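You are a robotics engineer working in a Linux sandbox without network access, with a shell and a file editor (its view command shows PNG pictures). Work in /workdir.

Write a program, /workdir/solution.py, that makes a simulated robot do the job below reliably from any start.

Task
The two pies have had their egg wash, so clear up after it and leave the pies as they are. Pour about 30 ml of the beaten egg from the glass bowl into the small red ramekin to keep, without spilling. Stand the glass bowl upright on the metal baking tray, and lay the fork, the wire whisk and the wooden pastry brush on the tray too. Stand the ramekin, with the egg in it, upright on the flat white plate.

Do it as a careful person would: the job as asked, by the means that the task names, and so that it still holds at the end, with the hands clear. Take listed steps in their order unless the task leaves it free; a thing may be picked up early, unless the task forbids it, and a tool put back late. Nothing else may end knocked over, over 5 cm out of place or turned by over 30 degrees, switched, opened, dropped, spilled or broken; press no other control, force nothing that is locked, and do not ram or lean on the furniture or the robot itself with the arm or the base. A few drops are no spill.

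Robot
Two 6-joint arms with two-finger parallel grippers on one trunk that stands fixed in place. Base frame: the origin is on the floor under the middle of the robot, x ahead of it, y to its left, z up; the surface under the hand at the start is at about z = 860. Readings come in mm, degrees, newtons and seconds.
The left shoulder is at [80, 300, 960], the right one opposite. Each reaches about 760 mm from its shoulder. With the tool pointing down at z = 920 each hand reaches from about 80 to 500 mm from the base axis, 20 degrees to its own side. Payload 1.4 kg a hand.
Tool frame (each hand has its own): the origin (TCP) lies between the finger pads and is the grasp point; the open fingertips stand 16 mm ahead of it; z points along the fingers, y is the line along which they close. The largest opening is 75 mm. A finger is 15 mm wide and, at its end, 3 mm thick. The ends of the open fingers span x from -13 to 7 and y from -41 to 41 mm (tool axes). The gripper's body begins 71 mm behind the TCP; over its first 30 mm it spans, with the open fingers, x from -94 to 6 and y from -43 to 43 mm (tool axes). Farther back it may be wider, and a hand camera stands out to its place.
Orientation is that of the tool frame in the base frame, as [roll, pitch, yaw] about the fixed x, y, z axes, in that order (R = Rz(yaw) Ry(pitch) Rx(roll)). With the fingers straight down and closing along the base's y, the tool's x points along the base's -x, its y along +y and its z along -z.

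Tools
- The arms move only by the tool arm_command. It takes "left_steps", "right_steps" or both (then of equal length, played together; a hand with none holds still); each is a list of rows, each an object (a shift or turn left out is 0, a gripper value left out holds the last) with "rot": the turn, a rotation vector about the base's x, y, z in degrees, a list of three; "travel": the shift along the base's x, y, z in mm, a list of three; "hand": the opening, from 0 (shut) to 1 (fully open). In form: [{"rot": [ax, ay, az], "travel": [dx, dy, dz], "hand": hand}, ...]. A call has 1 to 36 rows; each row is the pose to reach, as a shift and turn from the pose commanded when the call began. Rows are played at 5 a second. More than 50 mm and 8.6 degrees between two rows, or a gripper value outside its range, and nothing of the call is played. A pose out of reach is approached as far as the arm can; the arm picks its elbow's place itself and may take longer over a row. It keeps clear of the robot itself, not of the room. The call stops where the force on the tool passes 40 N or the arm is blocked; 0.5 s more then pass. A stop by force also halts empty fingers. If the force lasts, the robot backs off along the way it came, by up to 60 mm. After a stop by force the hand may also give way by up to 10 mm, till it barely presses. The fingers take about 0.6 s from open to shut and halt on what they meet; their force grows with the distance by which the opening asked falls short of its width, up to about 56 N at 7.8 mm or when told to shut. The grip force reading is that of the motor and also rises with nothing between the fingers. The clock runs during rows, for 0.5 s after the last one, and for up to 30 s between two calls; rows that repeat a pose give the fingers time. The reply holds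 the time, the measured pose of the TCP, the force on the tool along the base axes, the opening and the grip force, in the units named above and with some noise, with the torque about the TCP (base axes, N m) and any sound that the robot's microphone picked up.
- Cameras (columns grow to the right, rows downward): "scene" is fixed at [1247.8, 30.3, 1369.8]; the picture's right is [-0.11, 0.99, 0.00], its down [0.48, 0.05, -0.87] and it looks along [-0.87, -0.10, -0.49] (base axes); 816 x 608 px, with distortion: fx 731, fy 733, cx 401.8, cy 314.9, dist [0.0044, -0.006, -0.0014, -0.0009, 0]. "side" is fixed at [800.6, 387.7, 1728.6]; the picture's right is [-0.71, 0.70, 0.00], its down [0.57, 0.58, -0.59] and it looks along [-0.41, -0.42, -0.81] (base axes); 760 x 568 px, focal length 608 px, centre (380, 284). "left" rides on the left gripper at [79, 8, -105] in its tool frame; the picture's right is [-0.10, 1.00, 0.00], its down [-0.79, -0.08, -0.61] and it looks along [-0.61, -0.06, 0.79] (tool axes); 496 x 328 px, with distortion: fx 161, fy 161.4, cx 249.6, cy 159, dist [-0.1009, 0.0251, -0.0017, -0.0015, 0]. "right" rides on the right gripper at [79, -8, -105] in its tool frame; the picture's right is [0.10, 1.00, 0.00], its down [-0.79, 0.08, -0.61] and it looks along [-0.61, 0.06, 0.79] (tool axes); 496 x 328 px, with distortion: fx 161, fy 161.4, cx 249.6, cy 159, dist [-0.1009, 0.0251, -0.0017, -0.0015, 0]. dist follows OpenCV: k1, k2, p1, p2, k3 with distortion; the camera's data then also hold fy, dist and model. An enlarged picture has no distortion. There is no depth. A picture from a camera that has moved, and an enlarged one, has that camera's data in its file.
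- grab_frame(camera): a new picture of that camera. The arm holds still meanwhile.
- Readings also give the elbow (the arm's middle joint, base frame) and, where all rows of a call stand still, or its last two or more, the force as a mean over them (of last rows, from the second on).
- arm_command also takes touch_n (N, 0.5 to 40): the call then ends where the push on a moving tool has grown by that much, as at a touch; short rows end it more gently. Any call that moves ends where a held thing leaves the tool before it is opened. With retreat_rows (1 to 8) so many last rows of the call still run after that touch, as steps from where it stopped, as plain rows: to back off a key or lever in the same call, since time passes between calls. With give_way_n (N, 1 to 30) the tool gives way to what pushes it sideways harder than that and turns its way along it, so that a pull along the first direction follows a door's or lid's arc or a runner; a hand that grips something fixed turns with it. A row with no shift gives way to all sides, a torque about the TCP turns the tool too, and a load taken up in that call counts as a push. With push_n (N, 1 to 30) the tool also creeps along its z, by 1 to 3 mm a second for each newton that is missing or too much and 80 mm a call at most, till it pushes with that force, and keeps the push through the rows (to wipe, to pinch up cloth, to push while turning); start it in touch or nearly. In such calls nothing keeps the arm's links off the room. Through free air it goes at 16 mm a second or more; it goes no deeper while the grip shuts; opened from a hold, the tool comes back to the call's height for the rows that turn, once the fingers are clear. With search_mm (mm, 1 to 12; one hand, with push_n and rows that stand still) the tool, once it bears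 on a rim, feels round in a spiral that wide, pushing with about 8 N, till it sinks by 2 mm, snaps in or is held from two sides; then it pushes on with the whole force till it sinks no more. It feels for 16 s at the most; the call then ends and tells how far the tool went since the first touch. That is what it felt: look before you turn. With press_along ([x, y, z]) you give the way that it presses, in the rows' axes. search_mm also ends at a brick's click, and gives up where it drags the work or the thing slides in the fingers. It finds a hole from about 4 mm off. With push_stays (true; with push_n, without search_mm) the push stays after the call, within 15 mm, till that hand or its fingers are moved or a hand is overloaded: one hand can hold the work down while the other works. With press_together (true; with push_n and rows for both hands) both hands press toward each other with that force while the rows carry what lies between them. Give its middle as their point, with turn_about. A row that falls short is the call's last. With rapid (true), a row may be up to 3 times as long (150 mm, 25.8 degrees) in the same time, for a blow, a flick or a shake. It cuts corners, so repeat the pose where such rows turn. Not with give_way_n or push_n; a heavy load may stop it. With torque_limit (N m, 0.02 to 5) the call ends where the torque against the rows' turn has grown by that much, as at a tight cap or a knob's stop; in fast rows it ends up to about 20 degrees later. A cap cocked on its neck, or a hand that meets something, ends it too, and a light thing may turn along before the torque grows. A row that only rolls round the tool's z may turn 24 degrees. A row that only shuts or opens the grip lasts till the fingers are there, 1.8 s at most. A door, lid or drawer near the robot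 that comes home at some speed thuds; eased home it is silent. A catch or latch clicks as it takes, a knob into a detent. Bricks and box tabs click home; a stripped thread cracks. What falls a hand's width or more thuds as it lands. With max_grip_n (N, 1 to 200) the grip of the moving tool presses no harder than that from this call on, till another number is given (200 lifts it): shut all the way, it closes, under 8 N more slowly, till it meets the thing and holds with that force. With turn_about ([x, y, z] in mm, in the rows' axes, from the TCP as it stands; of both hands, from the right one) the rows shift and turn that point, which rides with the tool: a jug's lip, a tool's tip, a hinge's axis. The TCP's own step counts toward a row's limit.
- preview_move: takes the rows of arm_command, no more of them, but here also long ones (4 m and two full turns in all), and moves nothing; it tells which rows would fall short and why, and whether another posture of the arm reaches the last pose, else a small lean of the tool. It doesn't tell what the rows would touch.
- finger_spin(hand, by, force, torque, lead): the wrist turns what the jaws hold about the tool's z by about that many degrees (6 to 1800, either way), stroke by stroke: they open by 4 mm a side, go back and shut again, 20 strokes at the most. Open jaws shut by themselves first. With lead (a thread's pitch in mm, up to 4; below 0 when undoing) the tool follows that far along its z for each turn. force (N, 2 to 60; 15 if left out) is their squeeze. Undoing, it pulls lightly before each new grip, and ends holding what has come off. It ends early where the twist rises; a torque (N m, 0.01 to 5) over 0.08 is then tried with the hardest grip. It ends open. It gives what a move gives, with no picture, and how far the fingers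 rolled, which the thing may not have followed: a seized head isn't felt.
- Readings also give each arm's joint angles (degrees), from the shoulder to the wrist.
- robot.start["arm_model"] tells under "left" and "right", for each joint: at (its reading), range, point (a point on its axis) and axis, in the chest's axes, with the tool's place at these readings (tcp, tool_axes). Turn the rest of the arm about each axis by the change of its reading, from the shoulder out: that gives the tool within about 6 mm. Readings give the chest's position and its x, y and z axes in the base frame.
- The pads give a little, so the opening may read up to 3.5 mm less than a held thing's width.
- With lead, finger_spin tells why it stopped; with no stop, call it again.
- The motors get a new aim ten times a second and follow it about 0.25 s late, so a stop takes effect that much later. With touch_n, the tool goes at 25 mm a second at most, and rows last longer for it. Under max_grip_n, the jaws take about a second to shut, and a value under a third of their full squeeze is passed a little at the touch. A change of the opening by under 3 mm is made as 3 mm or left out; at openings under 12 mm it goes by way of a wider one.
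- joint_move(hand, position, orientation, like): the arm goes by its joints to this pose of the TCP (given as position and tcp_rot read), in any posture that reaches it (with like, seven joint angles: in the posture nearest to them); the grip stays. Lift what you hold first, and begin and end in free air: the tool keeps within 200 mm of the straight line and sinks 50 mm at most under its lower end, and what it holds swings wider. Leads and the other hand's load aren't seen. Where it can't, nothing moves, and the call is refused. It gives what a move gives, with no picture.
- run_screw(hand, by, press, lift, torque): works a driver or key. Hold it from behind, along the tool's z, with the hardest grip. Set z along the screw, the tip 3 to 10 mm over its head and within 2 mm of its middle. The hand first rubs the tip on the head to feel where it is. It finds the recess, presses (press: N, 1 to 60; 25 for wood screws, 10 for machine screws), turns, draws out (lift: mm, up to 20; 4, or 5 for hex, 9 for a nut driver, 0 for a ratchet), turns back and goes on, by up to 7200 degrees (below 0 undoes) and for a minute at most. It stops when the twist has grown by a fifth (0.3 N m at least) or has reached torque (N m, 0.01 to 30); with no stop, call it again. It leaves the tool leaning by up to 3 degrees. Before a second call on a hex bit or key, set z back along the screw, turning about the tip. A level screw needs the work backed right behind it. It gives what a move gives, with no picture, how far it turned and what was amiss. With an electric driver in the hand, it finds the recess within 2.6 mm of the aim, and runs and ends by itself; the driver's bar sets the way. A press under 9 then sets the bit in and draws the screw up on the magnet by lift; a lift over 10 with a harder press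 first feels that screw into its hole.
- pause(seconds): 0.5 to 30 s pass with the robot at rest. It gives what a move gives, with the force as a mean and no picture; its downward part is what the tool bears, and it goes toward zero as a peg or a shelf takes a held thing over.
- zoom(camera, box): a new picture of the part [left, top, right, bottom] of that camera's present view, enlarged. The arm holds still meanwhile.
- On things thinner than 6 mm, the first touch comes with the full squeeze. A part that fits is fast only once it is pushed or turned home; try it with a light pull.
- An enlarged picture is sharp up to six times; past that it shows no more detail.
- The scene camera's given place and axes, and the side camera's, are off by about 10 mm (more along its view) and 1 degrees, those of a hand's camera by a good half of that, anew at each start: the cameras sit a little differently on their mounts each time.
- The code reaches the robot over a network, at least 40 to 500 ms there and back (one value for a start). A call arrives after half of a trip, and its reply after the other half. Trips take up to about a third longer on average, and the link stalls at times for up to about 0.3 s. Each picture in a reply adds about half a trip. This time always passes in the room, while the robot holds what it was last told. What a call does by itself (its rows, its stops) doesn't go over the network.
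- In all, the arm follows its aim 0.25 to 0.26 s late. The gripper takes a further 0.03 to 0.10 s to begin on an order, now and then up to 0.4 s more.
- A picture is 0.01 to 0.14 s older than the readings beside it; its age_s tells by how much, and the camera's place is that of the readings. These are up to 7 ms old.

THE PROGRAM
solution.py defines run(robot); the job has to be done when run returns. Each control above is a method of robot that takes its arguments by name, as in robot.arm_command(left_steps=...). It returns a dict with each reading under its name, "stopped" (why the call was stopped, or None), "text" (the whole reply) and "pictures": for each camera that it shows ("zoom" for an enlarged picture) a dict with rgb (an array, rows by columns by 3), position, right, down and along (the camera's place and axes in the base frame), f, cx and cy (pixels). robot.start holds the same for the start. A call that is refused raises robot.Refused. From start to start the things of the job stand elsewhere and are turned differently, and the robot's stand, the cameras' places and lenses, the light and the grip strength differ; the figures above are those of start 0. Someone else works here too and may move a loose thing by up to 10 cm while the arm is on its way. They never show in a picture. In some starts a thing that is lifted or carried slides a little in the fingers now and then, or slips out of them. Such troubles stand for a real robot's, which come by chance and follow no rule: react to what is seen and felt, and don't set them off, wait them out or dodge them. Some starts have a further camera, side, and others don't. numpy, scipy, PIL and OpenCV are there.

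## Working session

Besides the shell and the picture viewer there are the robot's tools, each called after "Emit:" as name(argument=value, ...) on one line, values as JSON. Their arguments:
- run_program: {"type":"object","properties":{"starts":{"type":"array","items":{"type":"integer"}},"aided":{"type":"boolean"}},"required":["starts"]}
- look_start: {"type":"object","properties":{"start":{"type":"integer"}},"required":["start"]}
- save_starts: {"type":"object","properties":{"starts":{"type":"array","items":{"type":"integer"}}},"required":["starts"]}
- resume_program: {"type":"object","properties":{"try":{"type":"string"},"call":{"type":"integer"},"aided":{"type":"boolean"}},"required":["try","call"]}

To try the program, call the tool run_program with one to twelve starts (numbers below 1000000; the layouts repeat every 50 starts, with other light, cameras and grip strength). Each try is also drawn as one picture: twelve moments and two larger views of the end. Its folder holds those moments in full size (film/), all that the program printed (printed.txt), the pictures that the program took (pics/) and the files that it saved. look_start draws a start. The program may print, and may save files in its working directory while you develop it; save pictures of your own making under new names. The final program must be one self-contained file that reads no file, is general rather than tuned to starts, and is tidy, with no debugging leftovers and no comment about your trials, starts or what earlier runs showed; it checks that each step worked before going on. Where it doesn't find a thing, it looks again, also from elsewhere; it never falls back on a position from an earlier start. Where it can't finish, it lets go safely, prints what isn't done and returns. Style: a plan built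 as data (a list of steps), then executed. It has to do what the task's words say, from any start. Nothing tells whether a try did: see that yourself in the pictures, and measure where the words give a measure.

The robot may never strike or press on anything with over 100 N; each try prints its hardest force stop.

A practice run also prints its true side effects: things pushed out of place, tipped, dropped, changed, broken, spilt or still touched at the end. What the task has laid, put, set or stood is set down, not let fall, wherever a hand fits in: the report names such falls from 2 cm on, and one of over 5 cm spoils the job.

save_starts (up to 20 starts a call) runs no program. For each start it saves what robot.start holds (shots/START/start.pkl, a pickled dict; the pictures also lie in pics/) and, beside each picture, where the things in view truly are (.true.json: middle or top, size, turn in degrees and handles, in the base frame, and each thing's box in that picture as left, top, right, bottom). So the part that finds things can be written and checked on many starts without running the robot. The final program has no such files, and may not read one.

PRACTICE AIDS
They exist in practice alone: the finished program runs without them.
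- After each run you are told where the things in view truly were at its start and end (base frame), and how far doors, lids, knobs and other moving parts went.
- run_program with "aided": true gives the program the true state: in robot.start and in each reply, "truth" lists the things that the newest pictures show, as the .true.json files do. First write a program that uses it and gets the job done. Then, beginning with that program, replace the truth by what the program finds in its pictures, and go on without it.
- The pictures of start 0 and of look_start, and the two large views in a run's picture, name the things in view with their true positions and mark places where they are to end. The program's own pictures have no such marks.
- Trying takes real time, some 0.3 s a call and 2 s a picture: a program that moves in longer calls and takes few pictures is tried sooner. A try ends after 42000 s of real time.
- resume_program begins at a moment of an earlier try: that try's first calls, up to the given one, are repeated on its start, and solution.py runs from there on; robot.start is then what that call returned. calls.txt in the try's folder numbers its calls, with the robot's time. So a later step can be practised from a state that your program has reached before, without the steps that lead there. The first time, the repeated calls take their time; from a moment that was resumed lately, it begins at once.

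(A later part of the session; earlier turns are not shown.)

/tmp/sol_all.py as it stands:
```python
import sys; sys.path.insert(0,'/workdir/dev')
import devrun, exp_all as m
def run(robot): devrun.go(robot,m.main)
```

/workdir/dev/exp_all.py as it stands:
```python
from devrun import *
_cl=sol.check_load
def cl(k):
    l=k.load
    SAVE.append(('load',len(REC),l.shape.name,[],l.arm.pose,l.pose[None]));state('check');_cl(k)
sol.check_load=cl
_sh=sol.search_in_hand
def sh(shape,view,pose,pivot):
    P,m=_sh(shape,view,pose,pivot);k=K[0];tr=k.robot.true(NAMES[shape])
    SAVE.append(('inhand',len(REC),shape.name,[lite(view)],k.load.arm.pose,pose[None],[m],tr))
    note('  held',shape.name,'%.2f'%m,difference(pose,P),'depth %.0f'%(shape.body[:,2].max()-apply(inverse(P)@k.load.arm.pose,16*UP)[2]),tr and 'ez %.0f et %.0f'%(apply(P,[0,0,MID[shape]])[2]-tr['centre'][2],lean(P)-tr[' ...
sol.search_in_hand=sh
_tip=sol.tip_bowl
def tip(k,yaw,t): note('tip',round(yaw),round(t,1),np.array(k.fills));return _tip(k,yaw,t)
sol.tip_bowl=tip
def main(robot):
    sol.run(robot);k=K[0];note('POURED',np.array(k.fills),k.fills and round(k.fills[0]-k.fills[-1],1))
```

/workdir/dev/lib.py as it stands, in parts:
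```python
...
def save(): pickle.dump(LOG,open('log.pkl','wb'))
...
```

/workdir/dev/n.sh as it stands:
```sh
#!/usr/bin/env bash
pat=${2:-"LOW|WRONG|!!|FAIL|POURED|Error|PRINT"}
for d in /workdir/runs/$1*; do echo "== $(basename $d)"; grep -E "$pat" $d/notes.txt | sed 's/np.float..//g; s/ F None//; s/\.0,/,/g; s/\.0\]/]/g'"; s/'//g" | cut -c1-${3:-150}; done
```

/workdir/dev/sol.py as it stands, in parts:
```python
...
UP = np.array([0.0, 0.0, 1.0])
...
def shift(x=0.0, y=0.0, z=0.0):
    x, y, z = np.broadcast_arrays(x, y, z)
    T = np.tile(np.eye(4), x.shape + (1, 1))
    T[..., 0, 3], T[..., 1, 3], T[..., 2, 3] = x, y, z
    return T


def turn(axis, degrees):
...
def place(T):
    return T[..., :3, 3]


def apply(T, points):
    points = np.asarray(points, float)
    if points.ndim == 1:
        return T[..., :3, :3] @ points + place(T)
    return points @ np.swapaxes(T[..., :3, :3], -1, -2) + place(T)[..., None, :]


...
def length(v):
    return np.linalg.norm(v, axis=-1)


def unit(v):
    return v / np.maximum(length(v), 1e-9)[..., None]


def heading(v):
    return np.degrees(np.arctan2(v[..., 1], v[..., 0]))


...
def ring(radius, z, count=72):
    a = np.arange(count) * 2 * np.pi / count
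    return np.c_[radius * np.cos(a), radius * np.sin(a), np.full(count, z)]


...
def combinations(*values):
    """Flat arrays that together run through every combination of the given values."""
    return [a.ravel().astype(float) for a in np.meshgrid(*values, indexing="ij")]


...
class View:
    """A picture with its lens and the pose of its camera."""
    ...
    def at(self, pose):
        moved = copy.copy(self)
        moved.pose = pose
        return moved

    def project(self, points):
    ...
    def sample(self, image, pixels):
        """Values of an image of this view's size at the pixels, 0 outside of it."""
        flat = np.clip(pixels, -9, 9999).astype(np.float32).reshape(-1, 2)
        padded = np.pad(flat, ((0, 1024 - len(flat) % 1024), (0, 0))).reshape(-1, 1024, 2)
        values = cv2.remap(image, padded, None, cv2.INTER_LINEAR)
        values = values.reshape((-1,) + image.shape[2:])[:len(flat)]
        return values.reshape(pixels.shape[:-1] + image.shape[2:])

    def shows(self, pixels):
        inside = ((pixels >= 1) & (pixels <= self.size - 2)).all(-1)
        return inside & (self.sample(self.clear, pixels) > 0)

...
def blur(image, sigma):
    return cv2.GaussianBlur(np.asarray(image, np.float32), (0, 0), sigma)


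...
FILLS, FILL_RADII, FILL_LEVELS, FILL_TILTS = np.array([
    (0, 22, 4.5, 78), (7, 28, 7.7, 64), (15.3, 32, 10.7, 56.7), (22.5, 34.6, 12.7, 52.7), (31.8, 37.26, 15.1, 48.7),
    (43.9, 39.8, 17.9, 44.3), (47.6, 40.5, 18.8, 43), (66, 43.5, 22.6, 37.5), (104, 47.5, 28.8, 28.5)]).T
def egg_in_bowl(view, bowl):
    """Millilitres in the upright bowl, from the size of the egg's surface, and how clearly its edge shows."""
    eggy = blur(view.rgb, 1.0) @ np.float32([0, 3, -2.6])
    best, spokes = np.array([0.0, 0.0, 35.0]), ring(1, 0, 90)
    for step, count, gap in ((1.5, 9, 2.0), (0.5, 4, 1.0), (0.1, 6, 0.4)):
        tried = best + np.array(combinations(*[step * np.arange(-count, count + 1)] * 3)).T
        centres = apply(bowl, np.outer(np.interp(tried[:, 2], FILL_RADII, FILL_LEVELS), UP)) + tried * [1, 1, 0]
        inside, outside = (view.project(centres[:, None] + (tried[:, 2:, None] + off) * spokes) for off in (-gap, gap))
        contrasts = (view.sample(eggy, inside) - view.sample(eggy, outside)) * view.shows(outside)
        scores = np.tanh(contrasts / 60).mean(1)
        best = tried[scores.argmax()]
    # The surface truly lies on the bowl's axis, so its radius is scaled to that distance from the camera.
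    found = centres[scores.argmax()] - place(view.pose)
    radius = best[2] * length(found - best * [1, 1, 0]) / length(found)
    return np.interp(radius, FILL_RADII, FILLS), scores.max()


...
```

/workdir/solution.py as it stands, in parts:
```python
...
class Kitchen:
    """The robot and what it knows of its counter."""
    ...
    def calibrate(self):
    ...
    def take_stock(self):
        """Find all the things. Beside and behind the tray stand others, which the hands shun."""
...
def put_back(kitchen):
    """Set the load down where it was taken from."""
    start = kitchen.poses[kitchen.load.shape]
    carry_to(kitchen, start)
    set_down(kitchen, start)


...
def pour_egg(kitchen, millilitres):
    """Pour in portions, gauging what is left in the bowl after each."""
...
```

```bash
cd /workdir && cp dev/sol.py solution.py; cat runs/027*/printed.txt; bash dev/n.sh 027 "egg|tip|held|check|ramekin|survey" 200
```

```text
fills [44.7 20.2 16. ] 28.7
== 027_start107
[48] survey [ 94  90 158 326 150 303 147  53 360  54  87 200  96  96  93 109 132  13  76  58  43  74  38  82]
[64] search ramekin 3 scene 23808 [0.62, 0.2, 0.16]  [575.6  70.1 860. ] 0 err 0.0  2s
[74]    check glass bowl open 5.1 lag [ 0.2 -0.5 -1.5] F [-2.9, -1.6, -6] lean 0 (err, [-3, -3, 1], tilt, 1, z, 905.0)
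[75]   held glass bowl 0.64 [ 0.   3.7 -0.5  1.2 -0.4  0. ] depth 24 ez 1 et -0
[76]    check glass bowl open 5.1 lag [ 1.1 -0.5  1.9] F [-6.2, 0.7, -2.8] lean 0 (err, [4, -0, 2], tilt, 0, z, 978.0)
[77]   held glass bowl 0.58 [ 0.   2.8  3.   0.3 -0.3 -0. ] depth 27 ez 4 et 0
[81] search ramekin 1 scene 64 [0.85]  [576.3  70.7 860. ] 0 err 1  0s
[82] egg ((44.72823095049022), (0.4641568))
[82] tip -14 51.5 [44.7]
[86] search ramekin 1 scene 64 [0.84]  [576.3  70.7 860. ] 0 err 1  0s
[90]    check glass bowl open 5.1 lag [1.2 1.9 2.1] F [-3.1, -0.3, -1.1] lean 0 (err, [2, 5, 4], tilt, 0, z, 965.0)
[91]   held glass bowl 0.60 [ 0.  -2.7 -0.4 -0.3 -0.   0. ] depth 26 ez 4 et 1
[94] search ramekin 1 scene 64 [0.8]  [576.1  70.6 860. ] 0 err 1  0s
[95] egg ((20.23398301137932), (0.5275835))
[95] tip -14 54.8 [44.7 20.2]
[100] search ramekin 1 scene 64 [0.8]  [576.1  70.6 860. ] 0 err 1  0s
[104]    check glass bowl open 5.1 lag [2.1 0.6 2.3] F [0.5, -0.7, 0.4] lean 1 (err, [3, 3, 4], tilt, 1, z, 966.0)
[105]   held glass bowl 0.60 [ 0.   0.1  0.1 -0.1 -0.1  0. ] depth 27 ez 4 et -0
[108] search ramekin 1 scene 64 [0.81]  [576.1  70.6 860. ] 0 err 1  0s
[109] egg ((15.996806110169311), (0.53593063))
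[109] PRINT Poured 29 ml of egg.
[111]    check glass bowl open 5.1 lag [0.2 0.5 0.3] F [-1.2, -0.9, -2.9] lean 0 (err, [-4, 1, 4], tilt, 0, z, 904.0)
[112]   held glass bowl 0.64 [ 2.7 -0.3 -2.3  0.1  0.2  0.2] depth 24 ez 1 et 0
```

```bash
cd /workdir && python3 dev/t_final.py 024_start107; sed -n 78,112p runs/024_start107/calls.txt | cut -c1-150; cat > dev/t_107.py <<'E'
import json
from bench import *
from PIL import Image
S=[s for s in pickle.load(open('/workdir/runs/027_start107/save.pkl','rb')) if s[0]=='egg']
def view(n):
    f='/workdir/runs/024_start107/pics/%03d_zoom.json'%n;p=json.load(open(f));p['rgb']=np.array(Image.open(f[:-4]+'png').convert('RGB'));return View(p)
ims=[]
for n,s in ((97,S[0]),(113,S[1])):
    v=view(n).at(s[2].pose)
    print(n,egg_in_bowl(v,s[3]),s[4],[round(egg_in_bowl(v,shift(0,0,z)@s[3])[0],1) for z in (-9,-6,-3,3,6,9)])
    ims+=[v.rgb[...,::-1],s[2].rgb[...,::-1]*(0.6+0.4*s[2].clear[...,None])]
cv2.imwrite('/workdir/view/g.jpg',np.vstack([np.hstack(ims[:2]),np.hstack(ims[2:])]))
E
python3 dev/t_107.py
```

```text
024_start107 42.0 -> 18.9 = 23.1 ml in 1 portions Poured 30 ml of egg. 
78 162.4 s arm_command
79 163.6 s arm_command
80 164.8 s arm_command
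81 165.1 s zoom
82 165.8 s zoom
83 170.0 s arm_command
84 171.2 s arm_command
85 171.5 s zoom
86 178.0 s arm_command
87 181.8 s pause
88 186.8 s arm_command
89 188.5 s pause
90 188.9 s zoom
91 191.4 s arm_command
92 192.6 s arm_command
93 193.8 s arm_command
94 194.1 s zoom
95 194.8 s zoom
96 195.4 s zoom
97 196.2 s zoom
98 201.6 s arm_command
99 202.8 s arm_command
100 204.0 s arm_command
101 205.2 s arm_command
102 205.4 s zoom
103 206.5 s zoom
104 209.6 s arm_command
105 210.7 s arm_command
106 212.3 s arm_command
107 213.5 s arm_command
108 216.1 s arm_command
109 220.1 s arm_command
110 220.4 s zoom
111 221.3 s zoom
112 222.1 s zoom
97 (np.float64(1.7053616316953182), np.float32(0.04359433)) (np.float64(44.72823095049022), np.float32(0.4641568)) [np.float64(30.5), np.float64(18.8), np.float64(1.8), np.float64(1.6), np.float64(0.0), np.float64(2.2)]
113 (np.float64(34.63727866802008), np.float32(0.01680714)) (np.float64(20.23398301137932), np.float32(0.5275835)) [np.float64(26.9), np.float64(95.4), np.float64(0.0), np.float64(24.6), np.float64(16.2), np.float64(0.0)][ WARN:0@1.861] global loadsave.cpp:1063 imwrite_ Unsupported depth image for selected encoder is fallbacked to CV_8U.
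```

View /workdir/view/g.jpg

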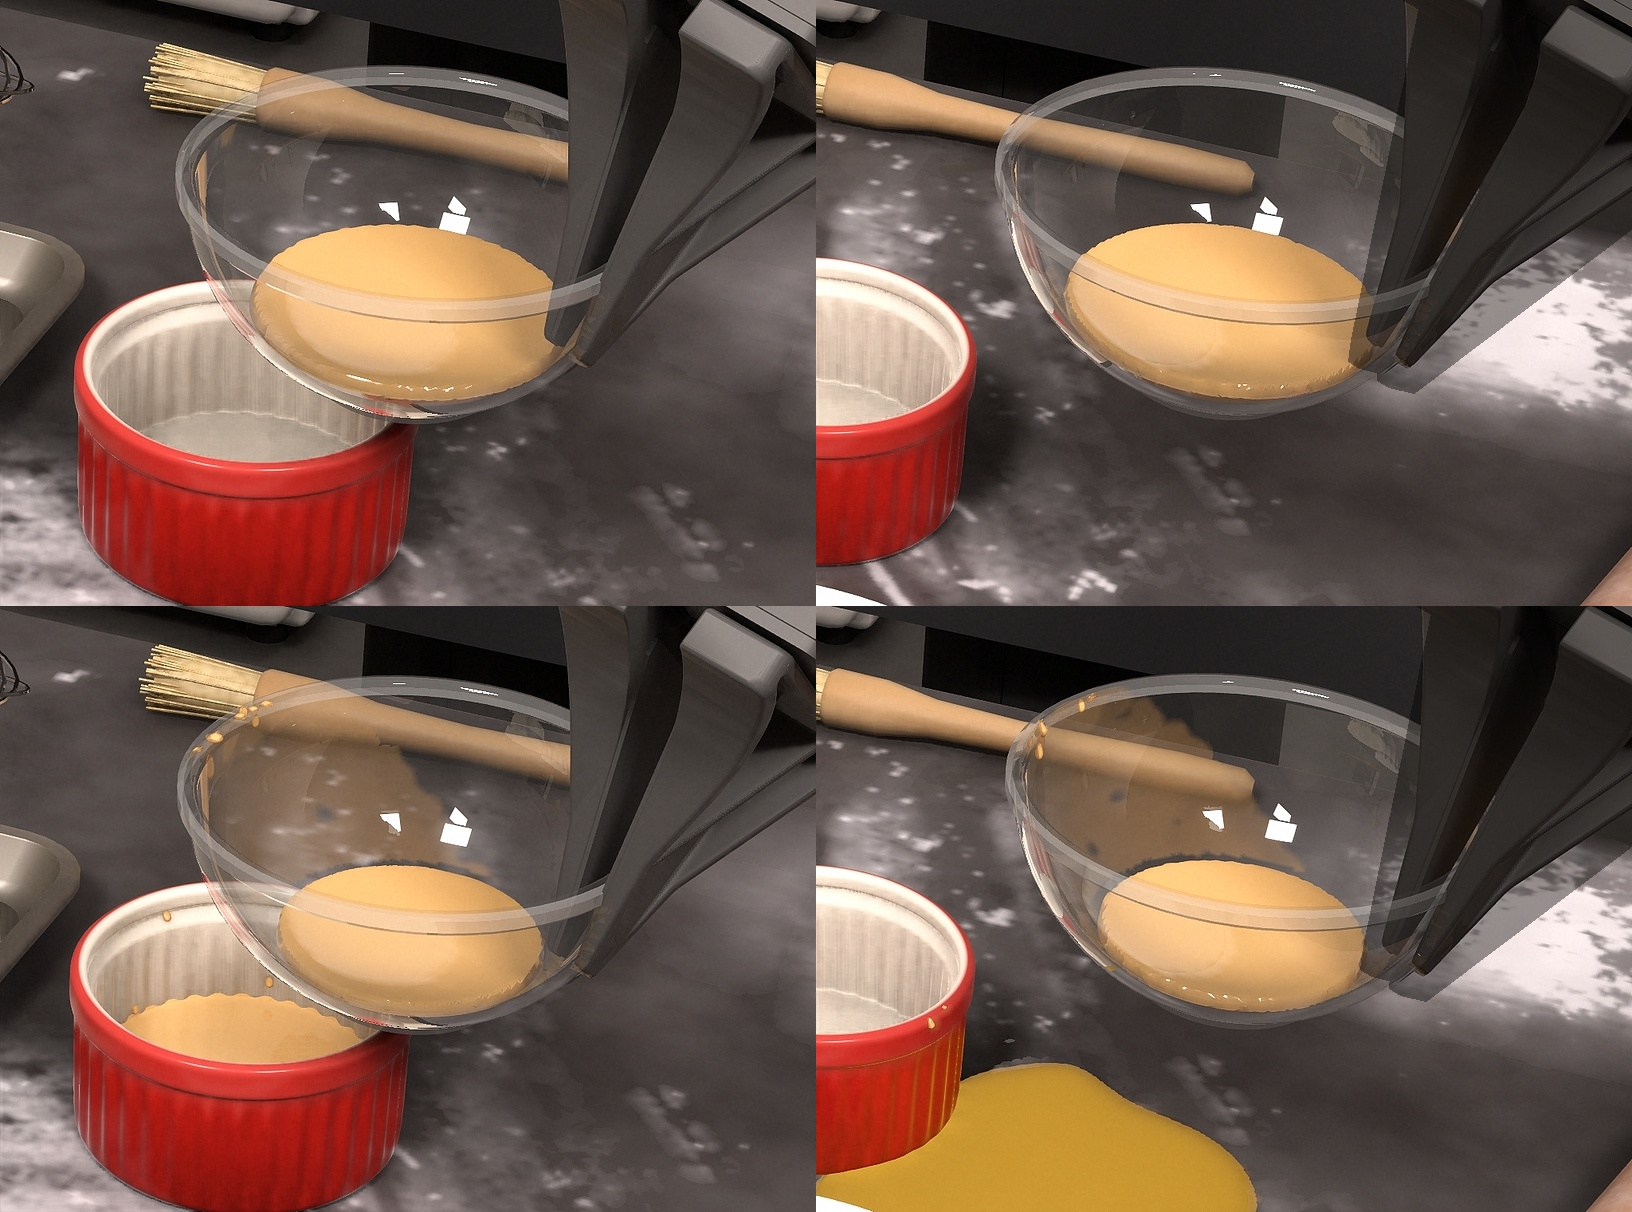

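```bash
cd /workdir && cat > dev/exp_pour2.py <<'E'
from exp_all import *
def main(robot):
    k=Kitchen(robot);k.calibrate();k.take_stock()
    sol.pour_egg(k,30)
    print('fills',np.round(k.fills,1),round(k.fills[0]-k.fills[-1],1))
    sol.put_back(k)
E
sed 's/exp_all/exp_pour2/' /tmp/sol_all.py > solution.py
```

```text
(no output)
```

Emit:
run_program(starts=[107], aided=true)

```text
start 107: the program ran to its end; ended at 243 s after 121 calls; force stops 0; side effects: none; picture: runs/028_start107/film.png
truly, at the start (base frame, mm): glass bowl middle [389.0, 263.0, 887.0], turned -18.0 degrees; ramekin middle [580.0, 70.0, 883.0], turned 90.0 degrees; baking sheet top [630.0, -200.0, 864.0], turned 90.0 degrees; fork middle [373.0, -197.0, 866.0], turned -96.0 degrees; whisk middle [440.0, -200.0, 887.0], turned 90.0 degrees; pastry brush middle [371.0, 51.0, 869.0], turned -87.0 degrees; side plate middle [750.0, 110.0, 870.0], turned 90.0 degrees; baking tray middle [630.0, -200.0, 869.0], turned 90.0 degrees; rolling pin middle [659.0, 280.0, 881.0], turned -15.0 degrees; flour bag middle [627.0, -471.0, 946.0], turned 134.0 degrees; dough ball middle [588.0, -583.0, 884.0]; pastry trimmings middle [712.0, -556.0, 876.0]; frying pan middle [721.0, 595.0, 903.0], turned 70.0 degrees
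truly, at the end (base frame, mm): glass bowl middle [389.0, 264.0, 887.0], turned -18.0 degrees; ramekin middle [580.0, 70.0, 883.0], turned 90.0 degrees; baking sheet top [630.0, -200.0, 864.0], turned 90.0 degrees; fork middle [373.0, -197.0, 866.0], turned -96.0 degrees; whisk middle [440.0, -200.0, 887.0], turned 90.0 degrees; pastry brush middle [371.0, 51.0, 869.0], turned -87.0 degrees; side plate middle [750.0, 110.0, 870.0], turned 90.0 degrees; rolling pin middle [659.0, 280.0, 881.0], turned -15.0 degrees; frying pan middle [721.0, 595.0, 903.0], turned 70.0 degrees
fills [45.9 23.2 11.2] 34.7
```

```bash
cd /workdir && cp dev/sol.py solution.py; cat runs/028*/printed.txt; bash dev/n.sh 028 "egg|tip|held|check|ramekin|survey" 200
```

```text
fills [45.9 23.2 11.2] 34.7
== 028_start107
[48] survey [ 98  89 178 334 143 276 154  59 343  63  85 214  87 106  88 130 114  16  78  58  45  74  36  84]
[64] search ramekin 3 scene 23808 [0.62, 0.19, 0.16]  [575.5  70.2 860. ] 0 err 0.0  2s
[76]    check glass bowl open 5.4 lag [ 0.3 -0.4 -0.6] F [1, 0.2, -5] lean 0 (err, [-4, -3, 1], tilt, 1, z, 906.0)
[77]   held glass bowl 0.64 [ 0.   3.8 -0.8  1.  -0.4  0. ] depth 23 ez 0 et 0
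[78]    check glass bowl open 5.4 lag [ 2.  -1.2  2.6] F [-5.4, 3, -3.3] lean 0 (err, [-2, -0, -0], tilt, 1, z, 955.0)
[79]   held glass bowl 0.56 [ 0.   1.7  1.5  0.4 -0.  -0. ] depth 25 ez 1 et -0
[83] search ramekin 1 scene 64 [0.7, 0.3]  [576.2  70.8 860. ] 0 err 1  0s
[84] egg ((45.88393686830378), (0.44670185))
[84] tip -14 51.0 [45.9]
[89] search ramekin 1 scene 64 [0.66, 0.32]  [576.2  70.9 860. ] 0 err 1  0s
[93]    check glass bowl open 5.1 lag [ 2.1  1.5 -0.4] F [2.2, -1.7, -0.4] lean 0 (err, [-2, 5, 2], tilt, 1, z, 940.0)
[94]   held glass bowl 0.59 [ 0.  -3.6 -0.9 -0.4 -0.3 -0. ] depth 24 ez 1 et -0
[97] search ramekin 1 scene 64 [0.7, 0.34]  [576.3  70.9 860. ] 0 err 1  0s
[98] egg ((23.226124954564504), (0.45556718))
[98] tip -14 55.0 [45.9 23.2]
[103] search ramekin 1 scene 64 [0.69]  [576.4  70.8 860. ] 0 err 1  0s
[107]    check glass bowl open 5.1 lag [1.9 0.8 2.7] F [0.3, 0.4, -1] lean 1 (err, [-2, 1, 1], tilt, 1, z, 944.0)
[108]   held glass bowl 0.57 [ 2.9  1.1  2.1 -0.1 -0.3  0. ] depth 26 ez 3 et -0
[112] search ramekin 1 scene 64 [0.71]  [576.2  70.8 860. ] 0 err 1  0s
[113] egg ((11.200393630592526), (0.5636644))
[113] PRINT Poured 35 ml of egg.
[115]    check glass bowl open 5.1 lag [-0.1  0.7 -0.2] F [-1.5, -1.2, -0.4] lean 0 (err, [-2, 2, 2], tilt, 0, z, 905.0)
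[116]   held glass bowl 0.57 [ 2.7 -0.   0.3  0.1 -0.1  0.2] depth 26 ez 2 et 0
```

```bash
cd /workdir && cat dev/t_egg.py; cat > dev/t_107.py <<'E'
from bench import *
import inspect
src=inspect.getsource(sol.egg_in_bowl).replace('scores.max()\n','scores.max(), centres[scores.argmax()], best, eggy\n')
ns=dict(vars(sol));exec(src,ns);eg=ns['egg_in_bowl']
S=[s for s in pickle.load(open('/workdir/runs/028_start107/save.pkl','rb')) if s[0]=='egg']
ims=[]
for s in S:
    v=s[2];f,c,cen,best,e=eg(v,s[3]);print(f,c,best)
    im=np.ascontiguousarray((v.rgb[...,::-1]*(0.6+0.4*v.clear[...,None])).astype(np.uint8))
    e=cv2.cvtColor(np.clip(e*.7,0,255).astype(np.uint8),cv2.COLOR_GRAY2BGR)
    for p in v.project(cen+ring(best[2],0,90)):
        for i in (im,e): cv2.circle(i,np.round(p).astype(int),1,(255,0,0),-1)
    ims.append(np.hstack([im[170:440,170:670],e[170:440,170:670]]))
cv2.imwrite('/workdir/view/g.jpg',cv2.resize(np.vstack(ims),None,fx=1.3,fy=1.3))
E
python3 dev/t_107.py
```

```text
import sys,pickle,glob; sys.path.insert(0,'/workdir/dev')
from sol import *
np.set_printoptions(suppress=True,precision=2,linewidth=200)
rows=[]
for d in sorted(g for r in sys.argv[1:] for g in glob.glob('/workdir/runs/'+r)):
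    S=[s for s in pickle.load(open(d+'/save.pkl','rb')) if s[0]=='egg'];ims=[];out=[]
    for s in S[:4]:
        v,P=s[2],s[3];im=v.rgb.copy()
        c,_=cv2.findContours(1-v.clear,cv2.RETR_LIST,cv2.CHAIN_APPROX_NONE);cv2.drawContours(im,c,-1,(0,255,0),1)
        r=egg_in_bowl(v,P);out.append('%.1f(%.2f)'%r[:2])
        ims.append(cv2.resize(im,(400,300),interpolation=cv2.INTER_AREA))
    if not S: continue
    ray=unit(place(v.pose)-place(P))
    print(d[-11:],'el %.0f az %.0f'%(np.degrees(np.arcsin(ray[2])),heading(ray)),[round(float(s[4][0]),1) for s in S],out)
    rows.append(np.hstack(ims+[ims[0]*0]*(3-len(ims)))[:,:1200])
cv2.imwrite('/workdir/view/m.png',np.vstack(rows[:4])[...,::-1])
45.88393686830378 0.44670185 [ 2.2 -1.1 40.1]
23.226124954564504 0.45556718 [-0.4  2.1 34.8]
11.200393630592526 0.5636644 [ 0.4  1.4 30. ]
```

View /workdir/view/g.jpg

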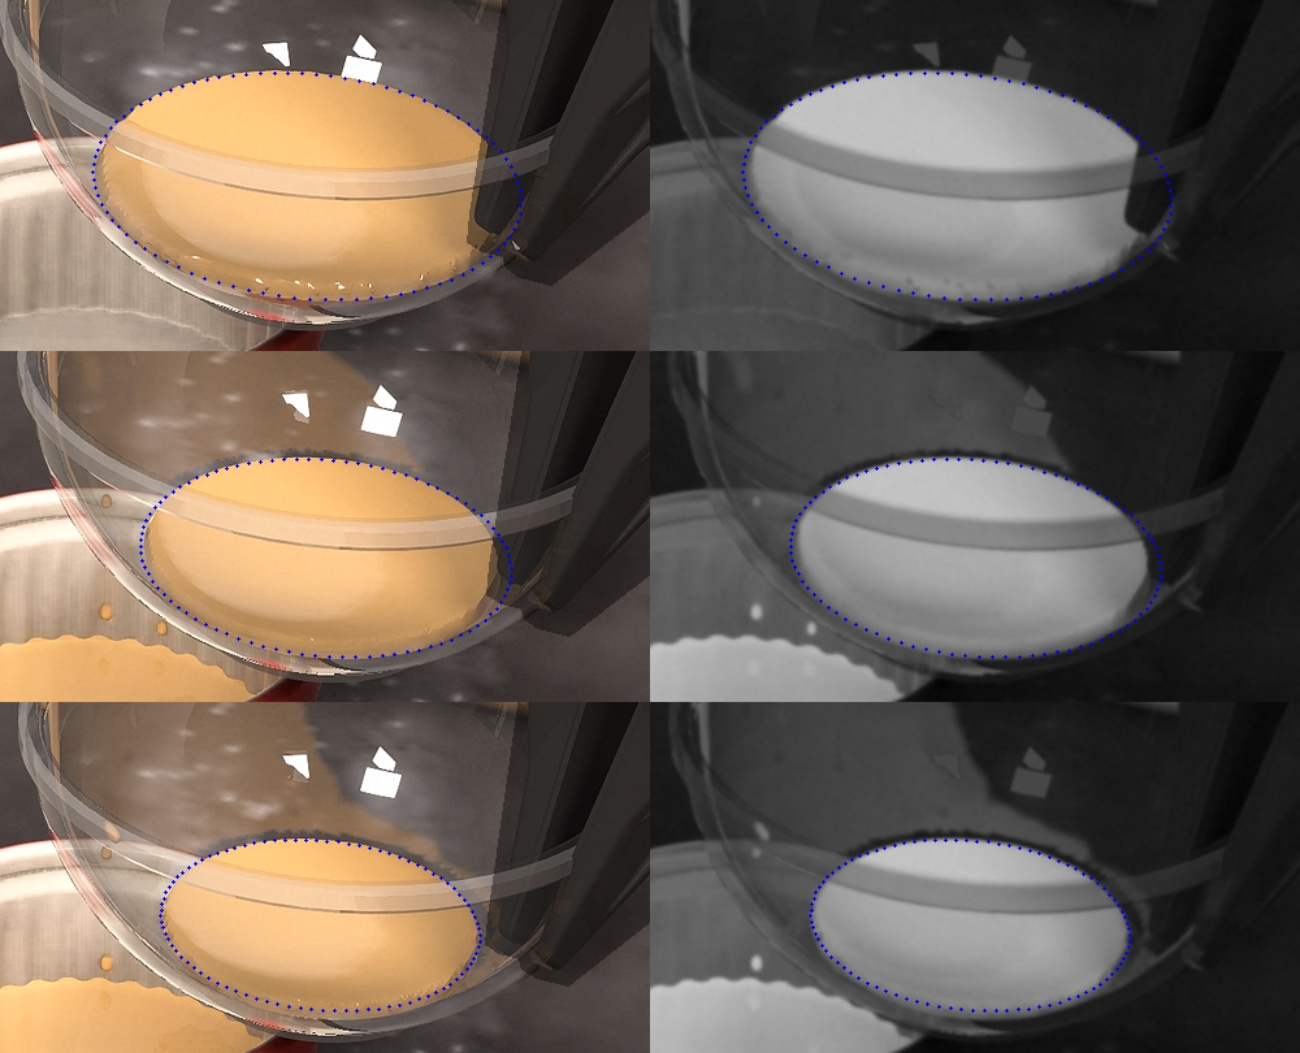

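```bash
cd /workdir && cat > dev/t_sil.py <<'E'
from bench import *
TRUE={'018_start2':28,'019_start17':28,'019_start18':27,'019_start14':27,'019_start9':29,'019_start25':28,'023_start121':31,'023_start132':29,'023_start134':30,'027_start107':29}
def fit(view,bowl,R=53,hull=True,mask=None):
    eggy = blur(view.rgb, 1.0) @ np.float32([0, 3, -2.6])
    best, spokes = np.array([0.0, 0.0, 35.0]), ring(1, 0, 90)
    sight=place(view.pose)-place(bowl)
    widest=R*np.sin(np.arctan2(sight[2],np.maximum(spokes@sight,0))) if hull else np.full(90,99.)
    w=np.ones(90)
    c=spokes@unit(sight*[1,1,0])
    if mask=='tb': w=np.abs(c)>.6
    if mask=='top': w=c<.25
    for step, count, gap in ((1.5, 9, 2.0), (0.5, 4, 1.0), (0.1, 6, 0.4)):
        tried = best + np.array(combinations(*[step * np.arange(-count, count + 1)] * 3)).T
        radii=np.minimum(tried[:,2:],widest)[...,None]
        edge=place(bowl)+(tried*[1,1,0])[:,None]+radii*spokes+np.interp(radii,FILL_RADII,FILL_LEVELS)*UP
        inside, outside = (view.project(edge+off*spokes) for off in (-gap, gap))
        contrasts = (view.sample(eggy, inside) - view.sample(eggy, outside)) * view.shows(outside)
        scores = (np.tanh(contrasts / 60)*w).mean(1)
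        best = tried[scores.argmax()]
    found=place(bowl)+best*[1,1,0]-place(view.pose)
    radius = best[2] * length(sight) / length(found)
    return radius, scores.max(), edge[scores.argmax()]
if __name__=='__main__':
  out={}
  for d in sorted(g for r in ['016','017','018','019','020','021','023','027','028'] for g in glob.glob('/workdir/runs/'+r+'*')):
    if not os.path.exists(d+'/save.pkl'): continue
    S=[s for s in pickle.load(open(d+'/save.pkl','rb')) if s[0]=='egg']
    if not S: continue
    out[d.split('/')[-1]]=[(s[2],s[3]) for s in S]
  pickle.dump(out,open('/workdir/dev/eggs.pkl','wb'))
  for n,S in out.items():
    ray=unit(place(S[0][0].pose)-place(S[0][1]));t=''
    for v,P in (S[0],S[-1]):
        t+=' | '+' '.join('%.1f(%2.0f)'%(r[0],100*r[1]) for r in (fit(v,P,hull=False),fit(v,P),fit(v,P,mask='tb'),fit(v,P,mask='top')))
    print(n[:3],n[9:].ljust(3),'e%.0f a%3.0f'%(np.degrees(np.arcsin(ray[2])),heading(ray)),TRUE.get(n,'  '),t)
E
python3 dev/t_sil.py
```

```text
016 10  e30 a-12     | 41.3(75) 40.4(48) 39.2(34) 41.2(51) | 35.4(73) 35.1(64) 34.8(39) 35.2(49)
016 12  e32 a 10     | 40.2(64) 39.2(49) 38.9(37) 38.5(32) | 33.0(77) 32.9(75) 32.8(40) 33.0(50)
016 13  e32 a-18     | 40.9(73) 39.9(48) 39.2(34) 40.7(47) | 34.5(76) 34.4(71) 34.1(39) 34.1(46)
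016 2   e31 a 27     | 40.4(47) 39.0(41) 38.8(32) 37.0(24) | 33.1(52) 33.0(51) 32.9(36) 32.8(30)
016 4   e31 a-18     | 40.1(78) 39.6(55) 38.5(36) 40.1(52) | 31.0(74) 30.9(74) 30.9(36) 30.9(46)
016 6   e22 a-45     | 41.9(68) 37.3(34) 37.3(31) 41.8(44) | 36.7(66) 34.1(36) 34.1(30) 36.7(43)
016 9   e17 a-48     | 40.0(52) 40.0(37) 42.0(17) 40.4(30) | 32.4(51) 31.1(32) 30.7(21) 32.5(34)
017 14  e20 a-47     | 41.9(50) 41.6(35) 43.6(15) 41.6(32) | 35.9(51) 33.9(31) 33.5(24) 35.7(36)
017 15  e31 a 24     | 40.2(44) 38.4(37) 38.4(28) 36.7(24) | 32.7(44) 32.5(42) 32.4(30) 31.5(26)
017 17  e32 a-13     | 41.7(69) 41.1(52) 40.0(33) 41.1(43) | 36.9(72) 36.5(62) 36.1(38) 37.0(48)
017 18  e20 a  6     | 40.7(51) 37.5(23) 36.8(19) 39.4(29) | 33.2(60) 31.9(33) 31.6(23) 33.1(37)
017 19  e18 a-18     | 41.4(61) 41.1(43) 44.8(21) 41.0(40) | 35.8(61) 33.1(33) 33.0(26) 35.6(42)
017 2   e31 a 27     | 40.2(48) 38.5(40) 38.5(30) 38.6(27) | 33.3(49) 33.1(46) 33.0(32) 32.7(28)
017 20  e19 a-32     | 40.3(59) 35.7(26) 35.6(25) 39.6(34) | 32.8(54) 31.8(36) 31.3(25) 32.7(36)
017 41  e24 a-34     | 40.3(61) 36.5(38) 36.9(31) 38.2(28) | 32.6(76) 32.1(60) 31.4(36) 32.6(47)
018 2   e31 a 22 28  | 40.4(58) 38.8(44) 38.7(34) 38.5(31) | 33.1(59) 32.9(56) 32.8(38) 32.6(32)
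019 14  e18 a-50 27  | 42.0(54) 42.0(37) 42.5(14) 42.3(31) | 36.6(51) 36.7(40) 33.4(20) 36.5(36)
019 17  e31 a-19 28  | 41.8(69) 40.9(48) 39.6(32) 41.9(42) | 35.7(73) 35.5(62) 34.8(36) 35.7(49)
019 18  e18 a -0 27  | 40.6(65) 40.7(48) 41.0(24) 40.6(45) | 34.0(68) 32.0(36) 31.9(29) 34.0(47)
019 25  e30 a 40 28  | 41.1(37) 39.0(35) 38.9(27) 36.4(22) | 35.3(41) 34.6(40) 34.6(29) 33.0(23)
019 9   e15 a-52 29  | 40.0(54) 39.8(35) 42.5(17) 39.8(34) | 32.5(50) 30.6(30) 30.5(19) 32.5(34)
020 18  e20 a  6     | 40.6(55) 42.9(29) 43.8(22) 39.4(29) | 32.8(59) 31.6(31) 31.2(22) 32.5(34)
020 24  e15 a-50     | 40.8(55) 41.3(38) 43.6(17) 41.0(36) | 33.2(53) 31.0(34) 30.9(24) 33.2(34)
020 25  e29 a 41     | 41.3(56) 39.2(38) 38.9(33) 39.8(34) | 34.7(55) 34.1(45) 33.8(33) 33.6(30)
020 26  e26 a-70     | 41.1(62) 38.0(34) 38.0(30) 40.8(39) | 33.8(55) 33.6(44) 32.9(25) 33.7(35)
020 28  e33 a 29     | 40.6(56) 39.5(48) 39.4(38) 38.5(31) | 32.6(64) 32.6(64) 32.5(41) 32.4(41)
020 40  e22 a-53     | 42.1(59) 37.3(32) 37.2(29) 42.4(32) | 36.0(54) 33.8(37) 33.7(28) 35.8(36)
020 43  e24 a-59     | 40.8(71) 37.2(34) 37.1(30) 40.7(44) | 33.1(61) 32.5(43) 31.8(29) 32.7(36)
020 44  e31 a 39     | 40.5(57) 38.9(47) 38.8(37) 38.3(32) | 32.4(61) 32.3(59) 32.2(40) 31.5(35)
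023 121 e33 a  1 31  | 40.7(64) 40.6(55) 39.9(32) 40.1(37) | 33.0(79) 32.9(78) 32.9(44) 32.9(50)
023 132 e24 a -8 29  | 41.5(60) 41.6(46) 38.7(25) 41.5(40) | 35.4(74) 34.6(47) 33.3(32) 35.1(49)
023 134 e20 a -1 30  | 41.4(60) 40.9(40) 43.2(25) 40.9(36) | 35.3(74) 33.0(37) 32.8(32) 35.1(49)
027 107 e32 a 11 29  | 40.0(46) 38.9(53) 39.0(38) 37.0(37) | 32.3(53) 32.2(56) 32.5(47) 30.6(46)
028 107 e33 a 17     | 40.2(45) 39.0(48) 39.1(36) 37.0(35) | 30.0(56) 30.0(56) 31.2(40) 29.4(46)
```

```bash
cd /workdir && cat > dev/exp_slosh.py <<'E'
from exp_all import *
_g=sol.gauge_bowl
def g(k):
    out=[]
    for rest in (0,0,0,2,0,5):
        if rest: k.load.arm.rest(rest)
        out.append(_g(k))
    print(np.round(out,1));return out[-1]
sol.gauge_bowl=g
def main(robot):
    k=Kitchen(robot);k.calibrate();k.take_stock()
    sol.pour_egg(k,30)
    print('fills',np.round(k.fills,1),round(k.fills[0]-k.fills[-1],1))
    sol.put_back(k)
E
rm cache/OFF; sed 's/exp_all/exp_slosh/' /tmp/sol_all.py > solution.py
```

```text
(no output)
```

Emit:
run_program(starts=[107,25], aided=true)

```text
start 107: the program ran to its end; ended at 189 s after 93 calls; force stops 0; side effects: none; picture: runs/029_start107/film.png
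truly, at the start (base frame, mm): glass bowl middle [389.0, 263.0, 887.0], turned -18.0 degrees; ramekin middle [580.0, 70.0, 883.0], turned 90.0 degrees; baking sheet top [630.0, -200.0, 864.0], turned 90.0 degrees; fork middle [373.0, -197.0, 866.0], turned -96.0 degrees; whisk middle [440.0, -200.0, 887.0], turned 90.0 degrees; pastry brush middle [371.0, 51.0, 869.0], turned -87.0 degrees; side plate middle [750.0, 110.0, 870.0], turned 90.0 degrees; baking tray middle [630.0, -200.0, 869.0], turned 90.0 degrees; rolling pin middle [659.0, 280.0, 881.0], turned -15.0 degrees; flour bag middle [627.0, -471.0, 946.0], turned 134.0 degrees; dough ball middle [588.0, -583.0, 884.0]; pastry trimmings middle [712.0, -556.0, 876.0]; frying pan middle [721.0, 595.0, 903.0], turned 70.0 degrees
truly, at the end (base frame, mm): glass bowl middle [391.0, 263.0, 887.0], turned -17.0 degrees; ramekin middle [580.0, 70.0, 883.0], turned 90.0 degrees; baking sheet top [630.0, -200.0, 864.0], turned 90.0 degrees; fork middle [373.0, -197.0, 866.0], turned -96.0 degrees; whisk middle [440.0, -200.0, 887.0], turned 90.0 degrees; pastry brush middle [371.0, 51.0, 869.0], turned -87.0 degrees; side plate middle [750.0, 110.0, 870.0], turned 90.0 degrees; rolling pin middle [659.0, 280.0, 881.0], turned -15.0 degrees; frying pan middle [721.0, 595.0, 903.0], turned 70.0 degrees
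[46.6 46.1 46.1 46.1 46.1 46.1]
[21.7 21.7 21.7 21.7 21.4 21.4]
[16.2 16.2 16.2 16.2 16.2 16.2]
fills [46.1 21.4 16.2] 29.9

start 25: the program ran to its end; ended at 159 s after 87 calls; force stops 0; side effects: none; picture: runs/029_start25/film.png
truly, at the start (base frame, mm): glass bowl middle [421.0, 217.0, 887.0], turned 90.0 degrees; ramekin middle [542.0, 132.0, 883.0], turned -2.0 degrees; baking sheet top [580.0, -150.0, 864.0], turned 90.0 degrees; fork middle [306.0, -101.0, 866.0], turned -91.0 degrees; whisk middle [368.0, -189.0, 887.0], turned 89.0 degrees; pastry brush middle [321.0, 101.0, 869.0], turned -87.0 degrees; side plate middle [700.0, 160.0, 870.0], turned 90.0 degrees; flour bag middle [577.0, -421.0, 946.0], turned 134.0 degrees; baking tray middle [580.0, -150.0, 869.0], turned 90.0 degrees; dough ball middle [538.0, -533.0, 884.0]; rolling pin middle [609.0, 330.0, 881.0], turned -15.0 degrees; pastry trimmings middle [662.0, -506.0, 876.0]; meat pie middle [820.0, -270.0, 881.0], turned 90.0 degrees
truly, at the end (base frame, mm): glass bowl middle [424.0, 219.0, 887.0], turned 90.0 degrees; ramekin middle [542.0, 132.0, 883.0], turned -2.0 degrees; baking sheet top [580.0, -150.0, 864.0], turned 90.0 degrees; fork middle [306.0, -101.0, 866.0], turned -91.0 degrees; whisk middle [368.0, -189.0, 887.0], turned 89.0 degrees; pastry brush middle [321.0, 101.0, 869.0], turned -87.0 degrees; side plate middle [700.0, 160.0, 870.0], turned 90.0 degrees; rolling pin middle [609.0, 330.0, 881.0], turned -15.0 degrees; frying pan middle [671.0, 645.0, 903.0], turned 70.0 degrees; flour bag middle [577.0, -421.0, 946.0], turned 134.0 degrees
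[52.4 52.4 52.4 52.4 52.4 52.4]
[38.5 38.5 38.5 38.5 38.5 38.5]
[20.1 19.8 19.8 19.8 19.8 19.8]
fills [52.4 38.5 19.8] 32.6
```

```bash
cd /workdir && cp dev/sol.py solution.py; bash dev/n.sh 029 "egg|tip" 200
```

```text
== 029_start107
[37] egg ((46.60096472045524), (0.44771734))
[38] egg ((46.05087215497207), (0.4476447))
[39] egg ((46.05727700451226), (0.44569677))
[41] egg ((46.07223949801636), (0.45195872))
[42] egg ((46.07223949801636), (0.44978192))
[44] egg ((46.078646279671446), (0.45342916))
[44] tip -14 50.9 [46.1]
[56] egg ((21.65467008424507), (0.4734721))
[57] egg ((21.657483566727127), (0.47461662))
[58] egg ((21.657483566727127), (0.47142422))
[60] egg ((21.657483566727127), (0.47509712))
[61] egg ((21.36358518439124), (0.47404432))
[63] egg ((21.370270200684274), (0.4819372))
[63] tip -14 53.9 [46.1 21.4]
[77] egg ((16.193424339452758), (0.48481792))
[78] egg ((16.193424339452758), (0.485252))
[79] egg ((16.193424339452758), (0.48607856))
[81] egg ((16.196053181937483), (0.47778952))
[82] egg ((16.193424339452758), (0.47802743))
[84] egg ((16.202336956510802), (0.48218307))
[84] PRINT Poured 30 ml of egg.
== 029_start25
[37] egg ((52.391412311746826), (0.47774586))
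[38] egg ((52.391412311746826), (0.4782069))
[39] egg ((52.391412311746826), (0.47856167))
[41] egg ((52.391412311746826), (0.4786684))
[42] egg ((52.41400153549348), (0.4796265))
[44] egg ((52.434276520270686), (0.48327625))
[44] tip 1 48.3 [52.4]
[56] egg ((38.45221469990093), (0.58219796))
[57] egg ((38.45221469990093), (0.5835499))
[58] egg ((38.45221469990093), (0.5827055))
[60] egg ((38.49966592522448), (0.58668494))
[61] egg ((38.49966592522448), (0.58653456))
[63] egg ((38.49966592522448), (0.589606))
[63] tip 11 54.8 [52.4 38.5]
[73] egg ((20.0897649313673), (0.5416303))
[74] egg ((19.81516516494011), (0.53845924))
[75] egg ((19.806926003763593), (0.54146177))
[77] egg ((19.81516516494011), (0.54690814))
[78] egg ((19.81516516494011), (0.5467526))
[80] egg ((19.81516516494011), (0.551117))
[80] PRINT Poured 33 ml of egg.
```

```bash
cd /workdir && cat > dev/t_sil2.py <<'E'
from bench import *
import time
TRUE={'018_start2':28,'019_start17':28,'019_start18':27,'019_start14':27,'019_start9':29,'019_start25':28,'023_start121':31,'023_start132':29,'023_start134':30,'027_start107':29}
def fit(view,bowl,free=True):
    eggy = blur(view.rgb, 1.0) @ np.float32([0, 3, -2.6])
    sight=place(view.pose)-place(bowl)
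    frame=shift(*place(bowl))@turn('z',heading(sight))
    best, spokes = np.array([0.0, 0.0, 35.0,0,0]), ring(1, 0, 90)
    for step, count, slant, gap in ((1.5, 9, 0, 2.0), (0.7, 3, 2, 1.2), (0.3, 2, 2, 0.6), (0.3, 2, 2, 0.4), (0.1, 2, 2, 0.4)):
        tried = best + step*np.array(combinations(*[np.arange(-count, count + 1)] * 3,*[np.arange(-slant,slant+1)*free/60]*2)).T
        centres = apply(bowl, np.outer(np.interp(tried[:, 2], FILL_RADII, FILL_LEVELS), UP)) + tried[:,:3] * [1, 1, 0]
        sp=spokes+(tried[:,3:]@spokes[:,:2].T)[...,None]*UP
        inside, outside = (view.project(centres[:, None] + (tried[:, 2:3, None] + off) * sp) for off in (-gap, gap))
        contrasts = (view.sample(eggy, inside) - view.sample(eggy, outside)) * view.shows(outside)
        scores = np.tanh(contrasts / 60).mean(1)
        best = tried[scores.argmax()]
    i=scores.argmax()
    found = centres[i] - place(view.pose)
    radius = best[2] * length(found - best[:3] * [1, 1, 0]) / length(found)
    return radius, scores.max(), centres[i]+best[2]*sp[i], np.degrees(best[3:]@frame[:2,:2])
if __name__=='__main__':
  out=pickle.load(open('/workdir/dev/eggs.pkl','rb'))
  for n in ('029_start107','029_start25'):
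    out[n]=[(s[2],s[3]) for s in pickle.load(open('/workdir/runs/'+n+'/save.pkl','rb')) if s[0]=='egg'][::6]
  pickle.dump(out,open('/workdir/dev/eggs.pkl','wb'))
  for n,S in out.items():
    ray=unit(place(S[0][0].pose)-place(S[0][1]));t='';V=[]
    for v,P in (S[0],S[-1]):
        t0=time.time();b=fit(v,P);dt=time.time()-t0;a=egg_in_bowl(v,P)
        t+=' | %.1f(%2.0f) %.1f(%2.0f) %4.1f %4.1f'%(np.interp(a[0],FILLS,FILL_RADII),100*a[1],b[0],100*b[1],*b[3]);V.append([a[0],np.interp(b[0],FILL_RADII,FILLS)])
    print(n[:3],n[9:].ljust(3),'e%.0f a%3.0f'%(np.degrees(np.arcsin(ray[2])),heading(ray)),TRUE.get(n,'  '),np.subtract(*V).round(1),t)
  print(dt)
E
python3 dev/t_sil2.py
```

```text
016 10  e30 a-12    [27.2 26.6]  | 41.3(75) 41.2(75) -0.1 -0.0 | 35.5(73) 35.5(73) -0.1 -0.2
016 12  e32 a 10    [28.1 28.7]  | 40.2(64) 40.3(64)  0.0  0.0 | 33.0(77) 33.0(77)  0.0 -0.0
016 13  e32 a-18    [27.6 26.9]  | 40.9(73) 40.8(73) -0.1 -0.0 | 34.5(76) 34.5(76)  0.0  0.2
016 2   e31 a 27    [28.6 24.9]  | 40.4(47) 39.6(47) -0.8 -0.0 | 33.1(52) 33.0(53) -0.3 -0.1
016 4   e31 a-18    [32.1 32.3]  | 40.1(78) 40.1(78) -0.0  0.0 | 31.0(74) 30.9(74) -0.2  0.0
016 6   e22 a-45    [26.4 26.4]  | 41.9(68) 41.9(69) -0.1 -0.1 | 36.7(67) 36.7(67)  0.0  0.0
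016 9   e17 a-48    [28.7 29.3]  | 40.0(52) 40.1(52)  0.1  0.1 | 32.4(51) 32.4(51) -0.1 -0.1
017 14  e20 a-47    [28.7 28.4]  | 41.9(50) 41.7(51) -0.3 -0.0 | 35.9(51) 35.8(53) -0.3 -0.3
017 15  e31 a 24    [28.8 25. ]  | 40.2(44) 39.4(43) -0.7 -0.1 | 32.7(44) 32.7(44) -0.0 -0.1
017 17  e32 a-13    [24.7 24.1]  | 41.7(69) 41.6(70) -0.2 -0.0 | 36.9(72) 36.9(72)  0.1 -0.2
017 18  e20 a  6    [30.  30.8]  | 40.7(51) 40.8(51)  0.0  0.1 | 33.2(60) 33.2(60) -0.0 -0.1
017 19  e18 a-18    [26.4 24.9]  | 41.4(61) 41.0(59) -0.3  0.0 | 35.8(61) 35.6(62) -0.2  0.0
017 2   e31 a 27    [27.5 22.8]  | 40.3(48) 39.4(47) -0.8 -0.3 | 33.3(49) 33.5(50)  0.1 -0.0
017 20  e19 a-32    [28.9 28.9]  | 40.3(59) 40.3(60)  0.0  0.1 | 32.8(54) 32.8(54) -0.1  0.1
017 41  e24 a-34    [29.5 28.3]  | 40.3(60) 40.0(62) -0.3 -0.2 | 32.6(76) 32.6(76) -0.0 -0.1
018 2   e31 a 22 28 [28.7 25.5]  | 40.4(58) 39.7(58) -0.7 -0.0 | 33.1(59) 33.0(60) -0.3 -0.2
019 14  e18 a-50 27 [26.9 26.2]  | 42.0(54) 41.8(54) -0.1  0.2 | 36.6(51) 36.6(51)  0.0  0.0
019 17  e31 a-19 28 [29.  28.7]  | 41.8(69) 41.8(69)  0.1  0.1 | 35.7(73) 35.8(74)  0.1  0.2
019 18  e18 a -0 27 [27.1 27.5]  | 40.6(65) 40.7(65)  0.0  0.0 | 34.0(68) 34.2(68)  0.1  0.1
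019 25  e30 a 40 28 [26.1 29.3]  | 41.1(37) 41.1(37)  0.0 -0.4 | 35.3(41) 34.4(42) -1.0 -0.0
019 9   e15 a-52 29 [28.1 28.8]  | 40.0(54) 40.1(55)  0.0  0.0 | 32.5(50) 32.5(50)  0.1 -0.1
020 18  e20 a  6    [30.8 29.8]  | 40.6(55) 40.4(54) -0.2  0.0 | 32.8(59) 32.7(59)  0.0  0.0
020 24  e15 a-50    [30.6 31.9]  | 40.8(55) 41.0(56)  0.1  0.0 | 33.2(52) 33.3(52)  0.1 -0.1
020 25  e29 a 41    [30.1 29.1]  | 41.3(56) 41.2(56) -0.1 -0.1 | 34.6(54) 34.7(57)  0.2 -0.5
020 26  e26 a-70    [31.7 31.3]  | 41.2(63) 41.1(63) -0.1  0.1 | 33.8(55) 33.7(55) -0.2 -0.1
020 28  e33 a 29    [31. 31.]  | 40.6(56) 40.6(56)  0.1 -0.3 | 32.6(64) 32.6(65)  0.0 -0.3
020 40  e22 a-53    [30.5 30.1]  | 42.1(58) 42.0(59) -0.1 -0.0 | 35.9(54) 35.8(58) -0.3 -0.5
020 43  e24 a-59    [31.1 30.4]  | 40.8(71) 40.7(71) -0.2  0.1 | 33.1(61) 33.1(61) -0.2  0.1
020 44  e31 a 39    [31.1 28.2]  | 40.5(57) 39.9(58) -0.6 -0.3 | 32.4(61) 32.4(61)  0.0 -0.1
023 121 e33 a  1 31 [30.8 31.1]  | 40.7(64) 40.7(65) -0.1 -0.1 | 33.0(79) 32.9(79) -0.1  0.0
023 132 e24 a -8 29 [28.3 28. ]  | 41.5(60) 41.3(60) -0.1 -0.0 | 35.4(74) 35.2(74) -0.1 -0.0
023 134 e20 a -1 30 [28.4 29.8]  | 41.4(60) 41.6(61)  0.2  0.1 | 35.3(74) 35.3(74)  0.0  0.0
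027 107 e32 a 11 29 [28.7 25.6]  | 40.0(46) 38.8(63) -1.8  0.1 | 32.3(54) 31.1(74) -2.3  0.1
028 107 e33 a 17    [34.7 28.7]  | 40.2(45) 38.9(56) -1.9 -0.1 | 30.0(56) 29.9(66) -2.4 -0.1
029 107 e33 a 17    [30.4 25.7]  | 40.3(45) 38.7(59) -2.0 -0.2 | 32.3(48) 30.9(63) -2.7  0.1
029 25  e29 a 42    [32.3 29.6]  | 41.3(48) 40.8(48) -0.4 -0.3 | 33.7(54) 33.7(54)  0.1  0.1
0.2813560962677002
```

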